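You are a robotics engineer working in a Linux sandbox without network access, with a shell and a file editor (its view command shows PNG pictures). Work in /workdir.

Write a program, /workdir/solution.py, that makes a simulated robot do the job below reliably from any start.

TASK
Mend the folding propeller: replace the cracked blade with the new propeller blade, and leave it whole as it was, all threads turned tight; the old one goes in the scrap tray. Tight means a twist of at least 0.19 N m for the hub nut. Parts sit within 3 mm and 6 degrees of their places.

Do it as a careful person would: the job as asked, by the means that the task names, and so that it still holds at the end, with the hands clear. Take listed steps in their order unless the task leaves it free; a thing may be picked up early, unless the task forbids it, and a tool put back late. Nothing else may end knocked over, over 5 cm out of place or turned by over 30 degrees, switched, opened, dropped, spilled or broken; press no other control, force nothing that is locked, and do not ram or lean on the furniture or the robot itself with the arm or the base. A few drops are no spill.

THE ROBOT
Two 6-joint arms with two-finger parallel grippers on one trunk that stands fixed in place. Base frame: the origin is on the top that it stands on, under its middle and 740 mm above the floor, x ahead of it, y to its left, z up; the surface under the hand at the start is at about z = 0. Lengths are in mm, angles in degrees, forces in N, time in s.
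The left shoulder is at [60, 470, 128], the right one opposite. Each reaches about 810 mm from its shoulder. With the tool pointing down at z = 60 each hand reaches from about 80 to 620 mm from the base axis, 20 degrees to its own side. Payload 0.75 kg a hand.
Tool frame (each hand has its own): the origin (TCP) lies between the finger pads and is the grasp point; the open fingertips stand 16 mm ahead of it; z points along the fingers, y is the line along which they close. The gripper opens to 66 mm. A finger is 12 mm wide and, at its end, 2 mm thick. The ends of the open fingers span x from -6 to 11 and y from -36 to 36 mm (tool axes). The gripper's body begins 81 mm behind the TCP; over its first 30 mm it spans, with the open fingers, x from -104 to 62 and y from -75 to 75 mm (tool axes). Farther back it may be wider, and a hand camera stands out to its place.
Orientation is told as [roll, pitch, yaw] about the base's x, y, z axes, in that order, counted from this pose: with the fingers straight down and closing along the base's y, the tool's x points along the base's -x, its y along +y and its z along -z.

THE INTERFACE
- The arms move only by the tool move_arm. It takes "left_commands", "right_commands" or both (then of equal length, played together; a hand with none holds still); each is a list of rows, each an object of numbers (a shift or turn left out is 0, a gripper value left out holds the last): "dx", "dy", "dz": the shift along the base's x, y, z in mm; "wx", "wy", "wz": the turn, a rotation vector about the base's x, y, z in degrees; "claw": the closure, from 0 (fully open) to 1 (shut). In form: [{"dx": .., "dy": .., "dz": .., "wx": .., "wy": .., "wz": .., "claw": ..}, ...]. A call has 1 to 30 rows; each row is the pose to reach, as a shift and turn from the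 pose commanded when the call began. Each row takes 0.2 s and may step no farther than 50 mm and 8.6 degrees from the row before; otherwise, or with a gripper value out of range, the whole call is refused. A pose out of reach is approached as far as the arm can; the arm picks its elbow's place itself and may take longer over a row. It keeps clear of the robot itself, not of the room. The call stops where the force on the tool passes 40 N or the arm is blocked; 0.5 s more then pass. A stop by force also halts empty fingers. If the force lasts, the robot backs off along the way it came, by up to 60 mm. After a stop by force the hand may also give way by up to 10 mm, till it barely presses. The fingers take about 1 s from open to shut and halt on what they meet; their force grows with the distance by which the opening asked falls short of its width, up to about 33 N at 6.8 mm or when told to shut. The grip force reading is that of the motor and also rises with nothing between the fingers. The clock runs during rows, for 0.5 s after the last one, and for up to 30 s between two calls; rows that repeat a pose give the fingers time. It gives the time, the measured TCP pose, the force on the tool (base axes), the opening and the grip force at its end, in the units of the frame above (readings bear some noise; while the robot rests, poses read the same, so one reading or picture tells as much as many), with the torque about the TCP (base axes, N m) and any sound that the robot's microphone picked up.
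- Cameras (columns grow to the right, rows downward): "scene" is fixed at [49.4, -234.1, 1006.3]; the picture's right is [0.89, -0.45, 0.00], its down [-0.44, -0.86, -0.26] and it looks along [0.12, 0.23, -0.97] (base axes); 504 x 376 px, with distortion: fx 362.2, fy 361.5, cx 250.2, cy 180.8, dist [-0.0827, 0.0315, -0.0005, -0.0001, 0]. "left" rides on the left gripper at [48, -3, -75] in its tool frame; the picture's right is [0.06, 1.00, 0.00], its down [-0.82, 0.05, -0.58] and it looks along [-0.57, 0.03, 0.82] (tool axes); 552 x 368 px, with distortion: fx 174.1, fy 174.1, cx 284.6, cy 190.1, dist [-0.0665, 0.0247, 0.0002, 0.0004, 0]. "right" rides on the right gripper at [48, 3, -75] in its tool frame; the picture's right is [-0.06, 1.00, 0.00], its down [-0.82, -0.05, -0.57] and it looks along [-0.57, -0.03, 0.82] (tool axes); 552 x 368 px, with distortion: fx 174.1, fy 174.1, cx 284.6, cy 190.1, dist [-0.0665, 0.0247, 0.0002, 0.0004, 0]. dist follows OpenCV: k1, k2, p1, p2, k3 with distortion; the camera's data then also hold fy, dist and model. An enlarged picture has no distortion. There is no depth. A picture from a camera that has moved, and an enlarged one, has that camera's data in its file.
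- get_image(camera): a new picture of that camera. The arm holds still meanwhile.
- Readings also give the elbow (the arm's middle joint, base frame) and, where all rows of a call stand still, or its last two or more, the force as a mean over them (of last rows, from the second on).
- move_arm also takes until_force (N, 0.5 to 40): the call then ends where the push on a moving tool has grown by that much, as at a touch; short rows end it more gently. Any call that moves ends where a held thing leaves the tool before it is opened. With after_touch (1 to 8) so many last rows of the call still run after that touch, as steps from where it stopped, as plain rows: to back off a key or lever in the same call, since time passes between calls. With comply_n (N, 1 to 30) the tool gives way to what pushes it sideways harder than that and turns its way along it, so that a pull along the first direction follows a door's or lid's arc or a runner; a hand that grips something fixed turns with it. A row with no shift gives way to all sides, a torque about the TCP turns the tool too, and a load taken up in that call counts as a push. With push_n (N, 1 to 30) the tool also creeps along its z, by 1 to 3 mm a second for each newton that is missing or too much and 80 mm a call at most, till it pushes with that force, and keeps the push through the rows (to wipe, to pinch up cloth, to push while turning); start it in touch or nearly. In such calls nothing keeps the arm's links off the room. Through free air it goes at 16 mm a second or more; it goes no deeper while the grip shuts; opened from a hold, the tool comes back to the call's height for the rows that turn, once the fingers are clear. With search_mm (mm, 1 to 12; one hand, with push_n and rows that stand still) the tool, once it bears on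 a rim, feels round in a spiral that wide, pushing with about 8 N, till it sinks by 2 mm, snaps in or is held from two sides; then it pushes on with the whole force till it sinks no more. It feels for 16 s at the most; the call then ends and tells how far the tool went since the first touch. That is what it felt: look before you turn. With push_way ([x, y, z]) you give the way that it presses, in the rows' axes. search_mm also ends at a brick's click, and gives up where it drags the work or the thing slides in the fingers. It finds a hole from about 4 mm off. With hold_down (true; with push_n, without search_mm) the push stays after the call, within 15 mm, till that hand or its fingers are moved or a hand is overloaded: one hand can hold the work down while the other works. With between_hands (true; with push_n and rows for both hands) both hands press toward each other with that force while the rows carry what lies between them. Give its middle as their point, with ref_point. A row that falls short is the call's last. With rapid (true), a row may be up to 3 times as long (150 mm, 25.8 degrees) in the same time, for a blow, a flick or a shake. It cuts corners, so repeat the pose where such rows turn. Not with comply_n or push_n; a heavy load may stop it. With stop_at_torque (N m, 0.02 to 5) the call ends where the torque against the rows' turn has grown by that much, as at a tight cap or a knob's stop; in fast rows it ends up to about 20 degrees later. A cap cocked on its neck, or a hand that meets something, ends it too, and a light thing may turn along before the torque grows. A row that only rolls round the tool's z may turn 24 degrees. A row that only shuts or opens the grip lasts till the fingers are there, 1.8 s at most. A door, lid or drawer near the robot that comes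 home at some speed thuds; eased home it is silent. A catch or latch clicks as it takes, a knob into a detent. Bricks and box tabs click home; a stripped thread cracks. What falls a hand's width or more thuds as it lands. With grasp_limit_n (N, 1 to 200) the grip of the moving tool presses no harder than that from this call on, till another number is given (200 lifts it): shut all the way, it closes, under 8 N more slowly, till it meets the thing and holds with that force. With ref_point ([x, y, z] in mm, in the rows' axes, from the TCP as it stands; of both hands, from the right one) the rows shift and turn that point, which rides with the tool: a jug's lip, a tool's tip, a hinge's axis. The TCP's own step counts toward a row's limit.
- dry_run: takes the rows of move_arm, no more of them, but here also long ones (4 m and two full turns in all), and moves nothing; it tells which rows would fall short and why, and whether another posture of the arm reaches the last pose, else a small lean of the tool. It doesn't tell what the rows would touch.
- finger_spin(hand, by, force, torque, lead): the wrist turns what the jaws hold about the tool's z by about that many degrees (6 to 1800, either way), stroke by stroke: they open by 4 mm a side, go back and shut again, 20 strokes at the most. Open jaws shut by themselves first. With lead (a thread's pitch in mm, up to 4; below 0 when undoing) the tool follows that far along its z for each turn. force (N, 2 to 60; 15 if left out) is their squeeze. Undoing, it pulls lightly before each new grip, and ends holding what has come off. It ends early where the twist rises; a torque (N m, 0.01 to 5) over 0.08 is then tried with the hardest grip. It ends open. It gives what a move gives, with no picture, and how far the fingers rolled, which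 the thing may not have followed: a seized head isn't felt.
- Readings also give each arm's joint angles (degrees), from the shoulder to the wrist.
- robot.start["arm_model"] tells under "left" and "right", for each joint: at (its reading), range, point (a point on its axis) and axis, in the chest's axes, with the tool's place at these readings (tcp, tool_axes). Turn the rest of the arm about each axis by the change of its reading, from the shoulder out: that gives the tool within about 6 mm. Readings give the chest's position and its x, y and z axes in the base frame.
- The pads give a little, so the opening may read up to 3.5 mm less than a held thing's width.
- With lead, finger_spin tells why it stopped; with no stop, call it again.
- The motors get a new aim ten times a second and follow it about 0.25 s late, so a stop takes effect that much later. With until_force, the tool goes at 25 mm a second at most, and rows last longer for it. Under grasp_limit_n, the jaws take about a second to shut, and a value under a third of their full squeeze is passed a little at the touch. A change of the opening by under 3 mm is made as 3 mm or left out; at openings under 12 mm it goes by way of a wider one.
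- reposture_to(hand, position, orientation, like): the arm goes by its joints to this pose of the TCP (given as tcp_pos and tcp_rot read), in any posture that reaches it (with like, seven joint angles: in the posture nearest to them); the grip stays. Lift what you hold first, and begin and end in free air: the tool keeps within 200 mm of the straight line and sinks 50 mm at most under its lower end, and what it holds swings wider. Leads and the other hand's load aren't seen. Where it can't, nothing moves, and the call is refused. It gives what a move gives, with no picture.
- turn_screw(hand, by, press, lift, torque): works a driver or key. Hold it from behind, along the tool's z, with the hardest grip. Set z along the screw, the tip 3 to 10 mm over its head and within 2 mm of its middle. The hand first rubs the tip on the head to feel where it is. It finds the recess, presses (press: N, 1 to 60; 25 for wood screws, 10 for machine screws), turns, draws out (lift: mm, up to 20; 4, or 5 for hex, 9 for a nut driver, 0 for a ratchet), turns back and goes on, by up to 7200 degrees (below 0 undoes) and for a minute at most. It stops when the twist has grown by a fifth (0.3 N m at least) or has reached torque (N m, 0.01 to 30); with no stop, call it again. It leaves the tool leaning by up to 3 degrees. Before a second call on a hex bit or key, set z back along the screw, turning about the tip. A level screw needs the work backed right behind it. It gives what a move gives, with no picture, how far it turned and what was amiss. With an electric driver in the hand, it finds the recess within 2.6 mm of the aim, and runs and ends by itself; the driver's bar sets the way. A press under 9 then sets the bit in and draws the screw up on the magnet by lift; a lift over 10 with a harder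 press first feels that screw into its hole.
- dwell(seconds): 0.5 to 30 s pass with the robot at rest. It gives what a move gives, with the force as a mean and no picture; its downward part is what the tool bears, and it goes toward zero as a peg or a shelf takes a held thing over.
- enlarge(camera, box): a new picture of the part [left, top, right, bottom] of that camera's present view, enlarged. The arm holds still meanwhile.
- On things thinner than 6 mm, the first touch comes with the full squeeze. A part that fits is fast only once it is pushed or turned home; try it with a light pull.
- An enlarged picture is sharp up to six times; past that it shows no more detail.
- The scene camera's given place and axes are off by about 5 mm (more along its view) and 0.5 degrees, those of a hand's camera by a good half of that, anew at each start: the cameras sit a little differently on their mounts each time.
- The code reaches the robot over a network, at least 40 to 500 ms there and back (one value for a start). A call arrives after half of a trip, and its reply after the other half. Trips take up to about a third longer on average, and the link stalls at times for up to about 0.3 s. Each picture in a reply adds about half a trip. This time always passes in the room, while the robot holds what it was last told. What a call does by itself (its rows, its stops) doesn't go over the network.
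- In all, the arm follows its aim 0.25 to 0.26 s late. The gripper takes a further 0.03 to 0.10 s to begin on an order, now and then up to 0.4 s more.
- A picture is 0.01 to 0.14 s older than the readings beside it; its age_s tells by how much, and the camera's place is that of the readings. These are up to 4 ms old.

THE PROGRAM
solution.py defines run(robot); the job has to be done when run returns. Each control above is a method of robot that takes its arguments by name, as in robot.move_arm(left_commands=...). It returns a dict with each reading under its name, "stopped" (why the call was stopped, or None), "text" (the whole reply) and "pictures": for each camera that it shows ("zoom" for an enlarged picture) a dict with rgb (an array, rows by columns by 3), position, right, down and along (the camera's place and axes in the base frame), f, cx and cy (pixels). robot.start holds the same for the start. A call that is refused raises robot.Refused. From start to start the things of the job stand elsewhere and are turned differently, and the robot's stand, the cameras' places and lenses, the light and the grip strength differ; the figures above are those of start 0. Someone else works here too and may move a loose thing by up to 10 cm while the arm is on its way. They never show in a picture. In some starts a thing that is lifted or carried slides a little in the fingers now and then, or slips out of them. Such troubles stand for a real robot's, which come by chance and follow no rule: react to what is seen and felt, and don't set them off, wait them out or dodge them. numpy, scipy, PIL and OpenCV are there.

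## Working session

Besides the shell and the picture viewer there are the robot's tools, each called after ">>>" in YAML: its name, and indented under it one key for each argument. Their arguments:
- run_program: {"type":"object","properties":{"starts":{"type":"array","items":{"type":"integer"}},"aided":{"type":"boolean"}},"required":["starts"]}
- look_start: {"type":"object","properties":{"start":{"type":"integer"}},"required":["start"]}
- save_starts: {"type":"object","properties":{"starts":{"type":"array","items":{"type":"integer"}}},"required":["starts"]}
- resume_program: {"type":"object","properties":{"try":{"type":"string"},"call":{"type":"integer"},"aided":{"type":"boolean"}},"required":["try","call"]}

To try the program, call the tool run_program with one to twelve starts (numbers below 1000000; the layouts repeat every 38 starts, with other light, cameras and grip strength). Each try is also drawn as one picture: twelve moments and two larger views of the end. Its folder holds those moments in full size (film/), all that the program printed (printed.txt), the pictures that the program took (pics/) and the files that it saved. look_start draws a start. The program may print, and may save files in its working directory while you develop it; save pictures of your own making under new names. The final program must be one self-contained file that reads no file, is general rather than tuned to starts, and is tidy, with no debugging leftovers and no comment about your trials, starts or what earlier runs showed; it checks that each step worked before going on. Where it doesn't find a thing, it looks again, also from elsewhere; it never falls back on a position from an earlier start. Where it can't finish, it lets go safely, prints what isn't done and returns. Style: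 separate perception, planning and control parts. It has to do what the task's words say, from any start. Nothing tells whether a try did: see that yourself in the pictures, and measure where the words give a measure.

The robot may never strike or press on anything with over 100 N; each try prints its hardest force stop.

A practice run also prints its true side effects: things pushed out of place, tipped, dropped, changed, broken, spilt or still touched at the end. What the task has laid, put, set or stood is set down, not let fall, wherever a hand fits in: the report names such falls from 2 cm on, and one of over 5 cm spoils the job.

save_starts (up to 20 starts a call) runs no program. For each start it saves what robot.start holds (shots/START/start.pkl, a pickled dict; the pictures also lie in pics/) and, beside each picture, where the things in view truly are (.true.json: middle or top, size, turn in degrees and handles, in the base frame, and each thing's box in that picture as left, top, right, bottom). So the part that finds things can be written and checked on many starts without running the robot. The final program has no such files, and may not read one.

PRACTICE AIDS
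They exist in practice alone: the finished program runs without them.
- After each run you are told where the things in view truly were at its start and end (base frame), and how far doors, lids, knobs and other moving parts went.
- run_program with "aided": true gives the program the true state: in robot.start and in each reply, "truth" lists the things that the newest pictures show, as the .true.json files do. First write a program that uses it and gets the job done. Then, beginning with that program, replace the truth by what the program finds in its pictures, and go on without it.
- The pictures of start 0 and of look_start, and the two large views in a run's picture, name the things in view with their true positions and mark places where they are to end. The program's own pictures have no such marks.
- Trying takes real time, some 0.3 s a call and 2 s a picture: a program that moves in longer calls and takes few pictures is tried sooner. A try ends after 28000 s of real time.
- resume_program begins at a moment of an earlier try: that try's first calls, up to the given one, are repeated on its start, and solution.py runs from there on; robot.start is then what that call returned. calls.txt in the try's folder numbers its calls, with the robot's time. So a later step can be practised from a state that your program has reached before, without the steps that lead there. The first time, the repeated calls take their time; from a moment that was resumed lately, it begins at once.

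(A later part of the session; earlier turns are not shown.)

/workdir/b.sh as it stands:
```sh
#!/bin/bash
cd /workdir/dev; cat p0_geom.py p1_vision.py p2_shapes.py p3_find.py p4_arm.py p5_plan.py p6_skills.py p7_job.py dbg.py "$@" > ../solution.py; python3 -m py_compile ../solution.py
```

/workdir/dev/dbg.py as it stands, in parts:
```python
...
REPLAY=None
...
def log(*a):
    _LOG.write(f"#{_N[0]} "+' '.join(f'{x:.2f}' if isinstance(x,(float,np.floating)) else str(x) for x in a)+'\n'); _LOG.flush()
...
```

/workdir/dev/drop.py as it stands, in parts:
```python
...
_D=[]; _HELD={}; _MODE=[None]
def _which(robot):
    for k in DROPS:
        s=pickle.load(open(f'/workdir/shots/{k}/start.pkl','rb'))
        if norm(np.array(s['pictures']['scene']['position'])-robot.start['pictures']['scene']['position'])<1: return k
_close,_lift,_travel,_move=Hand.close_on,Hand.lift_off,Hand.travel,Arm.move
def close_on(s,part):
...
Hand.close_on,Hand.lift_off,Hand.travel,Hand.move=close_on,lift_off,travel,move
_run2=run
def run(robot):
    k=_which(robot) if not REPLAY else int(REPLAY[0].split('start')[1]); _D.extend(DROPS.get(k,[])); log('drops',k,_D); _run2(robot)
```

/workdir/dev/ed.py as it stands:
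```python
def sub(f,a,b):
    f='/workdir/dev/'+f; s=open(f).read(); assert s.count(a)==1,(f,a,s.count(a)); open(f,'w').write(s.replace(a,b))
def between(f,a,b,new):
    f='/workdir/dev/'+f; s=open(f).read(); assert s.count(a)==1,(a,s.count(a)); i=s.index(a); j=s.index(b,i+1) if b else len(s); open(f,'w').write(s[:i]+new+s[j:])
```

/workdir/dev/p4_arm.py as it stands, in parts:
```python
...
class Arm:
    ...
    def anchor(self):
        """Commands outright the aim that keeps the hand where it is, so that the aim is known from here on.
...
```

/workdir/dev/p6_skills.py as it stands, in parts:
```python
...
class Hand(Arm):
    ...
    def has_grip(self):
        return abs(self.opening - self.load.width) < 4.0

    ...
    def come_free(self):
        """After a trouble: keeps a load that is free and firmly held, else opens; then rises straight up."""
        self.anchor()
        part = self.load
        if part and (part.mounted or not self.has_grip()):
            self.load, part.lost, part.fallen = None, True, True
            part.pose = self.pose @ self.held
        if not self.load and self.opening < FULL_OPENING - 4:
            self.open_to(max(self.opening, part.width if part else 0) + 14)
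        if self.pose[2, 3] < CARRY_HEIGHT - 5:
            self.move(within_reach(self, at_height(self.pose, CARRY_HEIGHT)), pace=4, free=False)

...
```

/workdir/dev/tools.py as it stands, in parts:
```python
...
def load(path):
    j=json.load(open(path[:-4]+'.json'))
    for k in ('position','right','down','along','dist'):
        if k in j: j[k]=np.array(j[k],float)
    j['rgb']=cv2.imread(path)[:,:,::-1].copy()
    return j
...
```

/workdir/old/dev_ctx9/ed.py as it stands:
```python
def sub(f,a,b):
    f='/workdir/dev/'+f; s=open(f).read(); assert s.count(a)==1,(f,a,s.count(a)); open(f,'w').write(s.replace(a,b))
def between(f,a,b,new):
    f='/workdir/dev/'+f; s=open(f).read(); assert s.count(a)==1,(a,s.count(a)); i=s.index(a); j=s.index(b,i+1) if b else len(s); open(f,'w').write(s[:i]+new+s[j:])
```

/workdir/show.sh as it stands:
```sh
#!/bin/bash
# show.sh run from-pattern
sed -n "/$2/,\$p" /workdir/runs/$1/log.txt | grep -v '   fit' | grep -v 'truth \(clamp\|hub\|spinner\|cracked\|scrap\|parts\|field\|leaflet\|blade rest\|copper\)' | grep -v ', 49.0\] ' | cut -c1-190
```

```bash
cd /workdir; ./show.sh 047_start25 '= fit the new blade' | grep -v 'press \|find new\|unsure\|bearing' | head -90; python3 - <<'E'
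import pickle
R=pickle.load(open('/workdir/runs/047_start25/rec.pkl','rb'))
for n,(name,kw,r) in enumerate(R):
    if 'out of reach' in r['text'] or r.get('stopped'):
        print(n,name,'|',' | '.join(l for l in r['text'].split('\n') if not l.startswith(('chest')) and ('force' not in l and 'torque' not in l))[:1100])
E
```

```text
#237 ===== fit the new blade 411.60
#240    truth propeller blade [163.0, 308.0, 28.0] 24.00 0
#243    truth propeller blade [163.0, 308.0, 28.0] 24.00 0
#243 grip new blade left [20.5  0.  17.5  0.   0.   0. ] [ 91.96 293.93  10.09  -0.1   -0.89  24.01] 23.59
#246    truth propeller blade [163.0, 308.0, 28.0] 24.00 0
#250 close new blade [ 91.42 295.69  14.56  -0.03   0.44  23.63] [-0.52  1.67  2.12 -0.22  0.17  0.01] 0.93 344 [0.04 0.04 0.25 0.33 0.2  0.05]
#255 shut on new blade left [110.8  304.19  31.12  -0.11   0.53  23.96] F [1.6, -8.6, -0.8] T [0.26, 0.09, 0.06] w 17.30 g 32.80 t 458.40
#258 load new blade [20.95 -0.07 15.61 -0.19 -0.05 -0.16] [-0.06 -0.07 -1.14 -0.11  0.04 -0.49] 0.97 287 [0.03 0.03 0.11 0.28 0.08 0.05]
#260 DROP ('new blade', 1, 'carry', 0.9) [208.43  20.07 112.53   0.03   1.04 -80.97]
#261 heard: thud
#263 TROUBLE the held thing left the tool 475.80
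#263    truth propeller blade [140.0, -101.0, 19.0] -44.00 20
#270    truth propeller blade [140.0, -101.0, 19.0] -44.00 20
#275 uprightness 0.83 191 0.56 125
#275    truth propeller blade [140.0, -101.0, 19.0] -44.00 20
#275 grip new blade left [20.5  0.  17.5  0.   0.   0. ] [ 89.32 -36.45   3.06 -27.1   -9.11 -43.82] 0.01
#279    truth propeller blade [140.0, -101.0, 19.0] -44.00 20
#284 uprightness 0.86 199 0.60 140
#284    truth propeller blade [140.0, -101.0, 19.0] -44.00 20
#284 grip new blade left [20.5  0.  17.5  0.   0.   0. ] [ 91.49 -32.25   3.54 -11.44  -9.31 -45.09] 75.58
#285 drag [122.89 -66.94  29.73   0.     0.   -90.44] [ 0. 60.  0.]
#298 drag from left [123.22 -68.46  29.25  -0.03  -0.57 -90.41] F [1.1, -16.5, 17.7] T [0.43, 0.07, 0.08] w 0.00 g 22.60 t 566.20
#298    truth propeller blade [137.0, -104.0, 9.0] -43.00 4
#299 drag to left [124.07  -8.08  27.92   0.26  -0.48 -90.81] F [1.4, -20.7, 1.0] T [0.28, 0.15, 0.08] w 0.00 g 22.30 t 570.50
#299    truth propeller blade [134.0, -52.0, 9.0] -52.00 3
#303    truth propeller blade [134.0, -51.0, 9.0] -52.00 5
#307 uprightness 0.86 197 0.64 156
#307    truth propeller blade [134.0, -51.0, 9.0] -52.00 5
#307 grip new blade left [20.5  0.  17.5  0.   0.   0. ] [ 93.48  23.37   2.97  -0.21  -1.81 -51.82] 73.19
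#307 drag [121.2  -15.91  23.39   0.     0.   -90.44] [ 0. 60.  0.]
#318 drag from left [121.03 -17.36  27.82   0.13  -0.57 -90.33] F [0.4, 3.0, 15.0] T [0.16, 0.11, -0.01] w 0.00 g 23.90 t 606.00
#318    truth propeller blade [134.0, -53.0, 9.0] -51.00 3
#319 drag to left [122.06  41.41  26.33  -0.07  -0.88 -90.36] F [1.9, -17.1, -1.0] T [0.28, 0.04, -0.01] w 0.00 g 23.80 t 610.40
#319    truth propeller blade [131.0, -6.0, 9.0] -55.00 3
#323    truth propeller blade [131.0, -5.0, 8.0] -55.00 5
#327 uprightness 0.88 204 0.64 154
#327    truth propeller blade [131.0, -5.0, 8.0] -55.00 5
#327 grip new blade left [20.5  0.  17.5  0.   0.   0. ] [ 93.29  74.34   0.58  -0.35  -1.6  -55.39] 0.01
#330    truth propeller blade [131.0, -5.0, 8.0] -55.00 5
#334 close new blade [ 92.44  75.13   1.5    2.92  -2.3  -55.7 ] [ 0.64  0.12 -0.37  0.88 -2.11 -0.11] 0.83 308 [0.05 0.05 0.19 0.26 0.34 0.06]
#337 TROUBLE the left arm did not get there: out of reach 646.80
#337    truth propeller blade [131.0, -5.0, 8.0] -55.00 5
#344    truth propeller blade [131.0, -5.0, 8.0] -55.00 5
#348 uprightness 0.89 203 0.63 151
#348    truth propeller blade [131.0, -5.0, 8.0] -55.00 5
#348 grip new blade right [  13.5   -0.    17.5    0.     0.  -180. ] [ 93.59  73.89   2.05  -0.42  -1.54 -55.36] 1.41
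#352    truth propeller blade [131.0, -5.0, 8.0] -55.00 5
#356 close new blade [ 87.3   71.39  -0.53   2.45  -2.17 -55.27] [ 0.04  1.31 -1.31  0.32 -2.7  -0.11] 0.94 286 [0.09 0.13 0.26 0.41 0.49 0.06]
#359 TROUBLE the right arm did not get there: out of reach 698.60
#359    truth propeller blade [131.0, -5.0, 8.0] -55.00 5
#360 REFUSED reposture_to it found no way there; nothing moved
#365    truth propeller blade [131.0, -5.0, 8.0] -55.00 5
#369 uprightness 0.88 203 0.64 152
#369    truth propeller blade [131.0, -5.0, 8.0] -55.00 5
#369 grip new blade left [20.5  0.  17.5  0.   0.   0. ] [ 94.08  73.88   5.96  -0.46  -0.11 -55.44] 10.01
#369 drag [119.59  32.83  25.05   0.     0.   -90.44] [-22.96  55.43   0.  ]
#380 drag from left [120.12  30.98  26.42   0.2   -0.48 -90.51] F [1.4, -5.6, 23.8] T [0.59, -0.01, -0.03] w 0.00 g 23.20 t 746.00
#380    truth propeller blade [131.0, -6.0, 8.0] -55.00 3
#381 drag to left [ 97.09  87.43  22.76  -0.07  -0.63 -90.16] F [2.5, -16.2, -0.6] T [0.28, 0.09, 0.04] w 0.00 g 23.90 t 750.60
#381    truth propeller blade [109.0, 42.0, 4.0] -55.00 0
#385    truth propeller blade [109.0, 42.0, 4.0] -55.00 0
#389 uprightness 0.88 206 0.64 157
#389    truth propeller blade [109.0, 42.0, 4.0] -55.00 0
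#389 grip new blade left [20.5  0.  17.5  0.   0.   0. ] [ 70.83 122.18  -4.03  -0.23   0.12 -55.29] 0.01
#392    truth propeller blade [109.0, 42.0, 4.0] -55.00 0
#396 close new blade [ 69.87 123.36  -1.11   0.02   0.09 -55.63] [-0.1   0.37  0.18 -0.17 -0.09 -0.11] 0.85 315 [0.05 0.05 0.19 0.25 0.33 0.06]
#404 shut on new blade left [ 81.56 106.79  16.25  -0.3   -0.35 -55.51] F [-0.4, 0.2, -0.8] T [0.1, -0.07, -0.04] w 17.30 g 32.50 t 793.20
#407 load new blade [20.98 -0.05 16.64  0.07 -0.13 -0.1 ] [ 0.59 -0.05 -0.6   0.39 -0.57 -0.21] 0.69 203 [0.04 0.04 0.12 0.4  0.27 0.11]
#410 load new blade [19.57 -0.1  18.04  0.05 -0.33  0.2 ] [-1.41 -0.05  1.4  -0.02 -0.2   0.3 ] 0.63 185 [0.05 0.03 0.19 0.27 0.28 0.17]
#413 load new blade [19.51 -0.09 18.06 -0.   -0.47  0.34] [-0.06  0.01  0.02 -0.05 -0.14  0.14] 0.59 174 [0.06 0.03 0.19 0.26 0.28 0.2 ]
#416 load new blade [19.65 -0.1  17.85  0.02 -0.49  0.25] [ 0.13 -0.01 -0.21  0.02 -0.02 -0.1 ] 0.50 147 [0.07 0.03 0.19 0.27 0.29 0.21]
#425 load new blade [19.29 -0.26 18.09 -0.01 -0.56  0.21] [-0.35 -0.16  0.24 -0.03 -0.07 -0.03] 0.58 168 [0.07 0.03 0.2  0.27 0.29 0.26]
#425 line up [ 0.73  0.7  -4.95 -0.09 -0.22  0.18]
#433 load new blade [19.43 -0.22 17.83 -0.13 -0.58  0.22] [ 0.14  0.04 -0.26 -0.12 -0.03  0.  ] 0.54 157 [0.06 0.03 0.19 0.26 0.29 0.3 ]
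#433 line up [-0.24 -1.82 -1.05 -0.4   0.21  0.18]
#441 load new blade [19.44 -0.22 17.78 -0.18 -0.6   0.22] [ 0.01 -0.   -0.05 -0.05 -0.02  0.  ] 0.51 149 [0.07 0.03 0.19 0.26 0.29 0.3 ]
#441 line up [ 0.24 -2.28  0.27 -0.33  0.23 -0.08]
#444 load new blade [19.34 -0.21 17.92 -0.22 -0.64  0.2 ] [-0.1   0.01  0.14 -0.04 -0.04 -0.02] 0.54 157 [0.07 0.03 0.2  0.26 0.29 0.28]
#444 line up [ 0.23 -0.16 -0.29  0.28  0.23  0.28]
#447 load new blade [19.46 -0.37 16.19 -0.19 -0.52  0.17] [ 0.11 -0.16 -1.73  0.04  0.12 -0.03] 0.51 148 [0.08 0.04 0.22 0.27 0.29 0.27]
#447 slid left [219.31 -31.01  72.11  -0.17   0.67 -89.83] F [-2.6, 6.8, 7.8] T [0.27, 0.0, -0.02] w 16.50 g 33.10 t 838.10
#447    miss [-0.19  0.93  3.85 -0.15  0.01 -0.45]
#448 pressed left [218.6  -30.16  61.8   -0.25   0.56 -90.38] F [1.3, -11.7, 18.0] T [0.5, 0.1, 0.07] w 16.50 g 33.00 t 841.80
#448    miss [ 0.35  0.1  -0.8  -0.04 -0.07  0.1 ]
#453 seat new blade (45.0,) [ 0.19 -0.55 47.61  0.58 -0.38  0.07] 0.62 214
#453 ===== keep the good blade in its place 846.90
#458 seat good blade (np.float64(45.0), np.float64(51.0), np.float64(57.0)) [-0.15 -0.2  44.49 -0.07 -0.35  0.23] 0.79 222
#458 on stand [-0.02 -0.29 -0.76 -0.13 -1.61  0.36]
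#458 ===== fit the clamp bar 851.90
#458 grip clamp bar left [ 3.  0. 18.  0.  0.  0.] [311.1  214.42  -2.2    0.23  -0.04 -90.33] 0.00
336 move_arm | time: 645.7 | left_tcp_pos: [100.9, 41.1, 26.6] | left_tcp_rot: [4.4, -2.1, -57.3] | left_gripper_width: 38.1 | left_joint angles: [86.8, 23.5, 0.0, 97.3, -5.6, 59.7, 32.3] | left_elbow: [70.1, 295.9, 379.0] | left hand out of reach, approached as far as the arm can: row 4 (row 4: the arm would meet the robot's body; short by 5.0 mm and 0.0 degrees) | right_tcp_pos: [316.3, -479.3, 265.2] | right_tcp_rot: [-1.7, 2.3, -0.8] | right_gripper_width: 65.9 | right_joint angles: [-0.7, -17.5, 0.0, 101.3, -1.7, 98.6, -0.2] | right_elbow: [26.2, -470.0, 432.0] | left joints allow a turn about the tool's z of: [0.0, -140.0]
358 move_arm | time: 697.6 | left_tcp_pos: [340.7, 467.4, 283.9] | left_tcp_rot: [1.8, 0.9, -0.5] | left_gripper_width: 65.9 | left_joint angles: [1.8, -13.4, 0.0, 93.8, -1.8, 100.6, 0.9] | left_elbow: [48.1, 469.9, 434.0] | right_tcp_pos: [101.8, 40.1, 25.7] | right_tcp_rot: [-2.5, 5.2, 124.7] | right_gripper_width: 38.1 | right_joint angles: [87.3, 39.5, 0.0, 69.4, -5.4, 73.8, -35.9] | right_elbow: [71.2, -234.0, 321.9] | right hand out of reach, approached as far as the arm can: row 1 (row 1: the arm would meet the robot's body; short by 9.0 mm and 0.0 degrees) | right joints allow a turn about the tool's z of: [200.0, -50.0]
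```

```bash
cd /workdir; ./show.sh 047_start27 '= put the cracked' | grep -v 'find new\|unsure\|bearing' | head -50;  grep 'truth cracked' runs/047_start27/log.txt | head -20
```

```text
#146 ===== put the cracked blade in the scrap tray 228.70
#148 tray 0.97 [ 306. -280.    0.    0.    0.    6.] [ 310.52 -276.28   -3.55   -0.01    0.82    8.08] 0.88 207 [1.37 0.45 1.42 0.61 0.3  0.14]
#148 grip cracked blade right [  13.5   -0.    17.5    0.     0.  -180. ] [216.67  16.04  45.     0.     0.   -90.2 ] 1.00
#162 shut on cracked blade right [216.69   2.27  64.62  -0.5    0.28  89.82] F [-2.5, -5.9, 0.4] T [-0.23, 0.15, 0.02] w 17.70 g 33.20 t 253.30
#163 lifted right [216.29   1.    82.46  -0.24   1.1   90.16] F [-0.6, -1.6, -9.5] T [0.38, -0.2, 0.01] w 17.70 g 32.80 t 255.70
#165 load cracked blade [-13.53  -0.06  19.14   0.7    0.84 180.  ] [ 0.33 -0.06 -0.41 -0.2  -0.57 -0.03] 0.83 160 [0.28 0.06 0.33 0.69 0.36 0.1 ]
#166 DROP ('cracked blade', 1, 'carry', 0.5) [194.93 -75.93 118.55   0.     0.14 -51.47]
#169 TROUBLE the held thing left the tool 264.10
#169    truth propeller blade [277.0, 382.0, 28.0] 5.00 0
#175 tray 0.97 [ 306. -276.    0.    0.    0.    6.] [ 310.45 -276.27   -3.47    0.02    0.79    8.08] 0.87 205 [1.38 0.45 1.43 0.62 0.3  0.14]
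#178 find cracked blade [0.38, 0.37, 0.32, 0.32, 0.27, 0.26, 0.26, 0.24, 0.19]
#178    truth propeller blade [277.0, 382.0, 28.0] 5.00 0
#178 topple [ 207.03 -119.55   42.25    0.      0.     89.8 ] [27.69 23.    0.  ]
#182 press 12.0 right [ 205.75 -119.76   54.16    0.09   -0.     89.46] F [0.7, 1.2, 9.5] T [-0.39, 0.1, 0.04] w 0.00 g 24.60 t 291.90
#183 press 10.0 right [ 207.62 -120.26   52.89   -0.11   -0.2    89.87] F [-1.0, -0.2, 12.2] T [-0.34, 0.11, -0.07] w 0.00 g 24.40 t 293.10
#184 press 8.0 right [ 206.92 -120.87   51.3    -0.1     0.09   89.57] F [-2.8, -12.6, 11.4] T [-0.35, 0.21, -0.09] w 0.00 g 24.80 t 294.40
#185 press 6.0 right [ 206.72 -121.56   49.3    -0.02    0.59   89.66] F [-8.6, -23.7, 15.0] T [0.38, -0.09, -0.12] w 0.00 g 24.30 t 295.60
#185 drag from right [ 206.72 -121.56   49.3    -0.02    0.59   89.66] F [-8.6, -23.7, 15.0] T [0.38, -0.09, -0.12] w 0.00 g 24.30 t 295.60
#185    truth propeller blade [277.0, 382.0, 28.0] 5.00 0
#186 STOPPED move_arm stopped in row 5 (right hand): the force on the tool passed its limit at 40 N (the readings are from after the
#187 TROUBLE the right arm did not get there: stopped in row 5 (right hand): the force on the tool passed its limit at 40 N (the readings are from after the stop); the commanded pose is now 
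#187    truth propeller blade [277.0, 382.0, 28.0] 5.00 0
#194 tray 0.97 [ 306. -280.    0.    0.    0.    6.] [ 310.62 -276.22   -3.67    0.05    0.8     8.1 ] 0.88 207 [1.38 0.46 1.43 0.62 0.3  0.14]
#197 find cracked blade [0.83, 0.82, 0.7, 0.7, 0.57, 0.57, 0.46, 0.44, 0.43]
#197    truth propeller blade [277.0, 382.0, 28.0] 5.00 0
#197 grip cracked blade right [  17.24    0.     17.93    0.    -15.   -180.  ] [ 196.18 -124.17   -0.3    -0.23    0.65  -18.42] 115.32
#197 drag [ 319.56 -161.24   17.23    0.      0.     89.8 ] [-55.43 -22.96   0.  ]
#201 press 12.0 right [ 318.8  -160.96   27.64    0.      0.19   89.78] F [-7.7, -9.4, 2.8] T [-0.03, -0.03, -0.02] w 0.00 g 24.20 t 331.10
#202 press 10.0 right [ 318.59 -160.78   26.15    0.11   -0.19   90.08] F [3.3, 5.0, 6.6] T [-0.35, 0.04, 0.08] w 0.00 g 24.30 t 332.10
#203 press 8.0 right [ 321.07 -160.84   24.9    -0.19   -0.01   89.79] F [-6.5, -5.7, 3.3] T [-0.25, 0.26, -0.03] w 0.00 g 24.80 t 333.10
#204 press 6.0 right [ 318.46 -161.19   21.12    0.12   -0.2    89.69] F [3.2, 2.8, 7.6] T [-0.37, 0.01, 0.09] w 0.00 g 24.10 t 334.40
#205 press 4.0 right [ 318.17 -161.29   20.61    0.31    0.01   89.89] F [-12.4, -12.3, 2.3] T [0.25, -0.29, -0.02] w 0.00 g 24.30 t 335.40
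#206 press 2.0 right [ 320.14 -161.35   19.56   -0.29    0.09   90.1 ] F [-8.1, -8.9, 4.7] T [-0.18, 0.02, -0.06] w 0.00 g 24.80 t 336.40
#207 press 0.0 right [ 319.94 -160.47   18.58   -0.18   -0.31   89.6 ] F [4.5, 8.2, 16.6] T [-0.4, 0.04, 0.16] w 0.00 g 24.60 t 337.60
#207 drag from right [ 319.94 -160.47   18.58   -0.18   -0.31   89.6 ] F [4.5, 8.2, 16.6] T [-0.4, 0.04, 0.16] w 0.00 g 24.60 t 337.60
#207    truth propeller blade [277.0, 382.0, 28.0] 5.00 0
#208 drag to right [ 263.83 -184.03   18.25   -0.31   -0.32   89.65] F [11.3, 12.5, -2.9] T [-0.27, 0.22, -0.05] w 0.00 g 24.40 t 341.70
#208    truth propeller blade [277.0, 382.0, 28.0] 5.00 0
#212 find cracked blade [0.84, 0.83, 0.7, 0.7, 0.56, 0.56, 0.46, 0.39, 0.36]
#212    truth propeller blade [277.0, 382.0, 28.0] 5.00 0
#212 grip cracked blade right [  13.5   -0.    17.5    0.     0.  -180. ] [ 145.97 -137.01   -1.79    0.44    0.18  -22.91] 1.00
#215 find cracked blade [0.64, 0.62, 0.51, 0.49, 0.48, 0.43, 0.38, 0.37, 0.31]
#215    truth propeller blade [277.0, 382.0, 28.0] 5.00 0
#219 close cracked blade [ 147.23 -137.78   -1.18    0.05    0.08  -22.88] [-0.47 -0.72  0.13  0.11 -0.21  0.17] 0.95 287 [0.14 0.07 0.24 0.48 0.37 0.07]
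#223 shut on cracked blade right [ 160.74 -142.48   16.3    -0.46   -0.09  157.46] F [1.2, 5.8, -0.7] T [-0.43, 0.02, 0.07] w 17.70 g 32.80 t 370.60
#226 load cracked blade [ -13.89   -0.49   17.58    0.38   -0.69 -179.1 ] [ 0.35 -0.49  0.08  0.02  0.68  0.56] 0.89 177 [0.19 0.04 0.22 0.49 0.29 0.07]
#228 tray 0.30 [ 306.62 -276.22    0.      0.      0.      6.  ] [ 306.62 -272.59   -0.08    0.44   -0.88    8.06] 0.95 52 [0.4  1.32 1.98 0.91 0.76 0.42]
#231 load cracked blade [ -13.63   -0.51   17.26    0.32   -0.54 -179.1 ] [ 0.26 -0.01 -0.31  0.07 -0.15 -0.  ] 0.91 180 [0.18 0.04 0.21 0.46 0.29 0.07]
#232 press 12.0 right [ 244.16 -282.12   32.38   -0.23   -0.24 -170.74] F [1.6, 0.7, 8.0] T [-0.2, 0.34, -0.05] w 17.70 g 32.90 t 382.30
#233 press 10.0 right [ 244.84 -282.05   30.61   -0.51   -0.54 -170.75] F [-8.1, -7.4, 1.6] T [-0.24, 0.14, 0.05] w 17.70 g 33.10 t 383.30
#165    truth cracked blade [215.0, -54.0, 68.0] -90.00 1
#169    truth cracked blade [254.0, -137.0, 32.0] -46.00 70
#178    truth cracked blade [254.0, -137.0, 32.0] -46.00 70
#185    truth cracked blade [266.0, -126.0, 31.0] -30.00 35
#187    truth cracked blade [270.0, -125.0, 31.0] -29.00 35
#197    truth cracked blade [269.0, -140.0, 4.0] -18.00 0
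#207    truth cracked blade [269.0, -140.0, 4.0] -18.00 0
#208    truth cracked blade [216.0, -158.0, 4.0] -23.00 0
#212    truth cracked blade [216.0, -158.0, 4.0] -23.00 0
#215    truth cracked blade [216.0, -158.0, 4.0] -23.00 0
#226    truth cracked blade [217.0, -157.0, 26.0] -24.00 0
#231    truth cracked blade [309.0, -266.0, 34.0] 8.00 1
#249    truth cracked blade [309.0, -263.0, 8.0] 8.00 0
#252    truth cracked blade [309.0, -263.0, 8.0] 8.00 0
#255    truth cracked blade [309.0, -263.0, 8.0] 8.00 0
#402    truth cracked blade [309.0, -263.0, 8.0] 8.00 0
#479    truth cracked blade [309.0, -263.0, 8.0] 8.00 0
#552    truth cracked blade [309.0, -263.0, 8.0] 8.00 0
#630    truth cracked blade [309.0, -263.0, 8.0] 8.00 0
#731    truth cracked blade [309.0, -263.0, 8.0] 8.00 0
```

```bash
cd /workdir/dev; python3 - <<'E'
from ed import *
sub('p6_skills.py','''        self.anchor()
        part = self.load
        if part and (part.mounted or not self.has_grip()):
            self.load, part.lost, part.fallen = None, True, True
            part.pose = self.pose @ self.held
''','''        part = self.load
        if part and (part.mounted or not self.has_grip()):
            self.load, part.lost, part.fallen = None, True, True
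            part.pose = self.pose @ self.held
        self.anchor()
''')
s=open('drop.py').read()
i=s.index('_D=[]'); j=s.index('def _which'); k=s.index('_close,_lift'); m=s.index('_run2=run')
open('drop2.py','w').write('# dev hook: random drops of the bar and the blades\n'+s[i:j]+s[k:m]+'''_run2=run
def run(robot):
    p=(pickle.load(open(f'/workdir/runs/{REPLAY[0]}/rec.pkl','rb'))[0][2] if REPLAY else robot.start)['pictures']['scene']['position']
    g=np.random.default_rng(int(abs(p[0]*7919+p[1]*104729+p[2]*13)*10))
    C=[('clamp bar',1),('cracked blade',1),('new blade',1),('clamp bar',2)]
    for k in g.choice(4,2,replace=False,p=[0.2,0.2,0.35,0.25]):
        _D.append((*C[k],'lift' if k<2 and g.random()<0.25 else 'carry',round(g.uniform(0.05,1),2)))
    log('drops',_D); print('drops',_D); _run2(robot)
''')
E
cd ..; ./b.sh drop2.py
```

```text
(no output)
```

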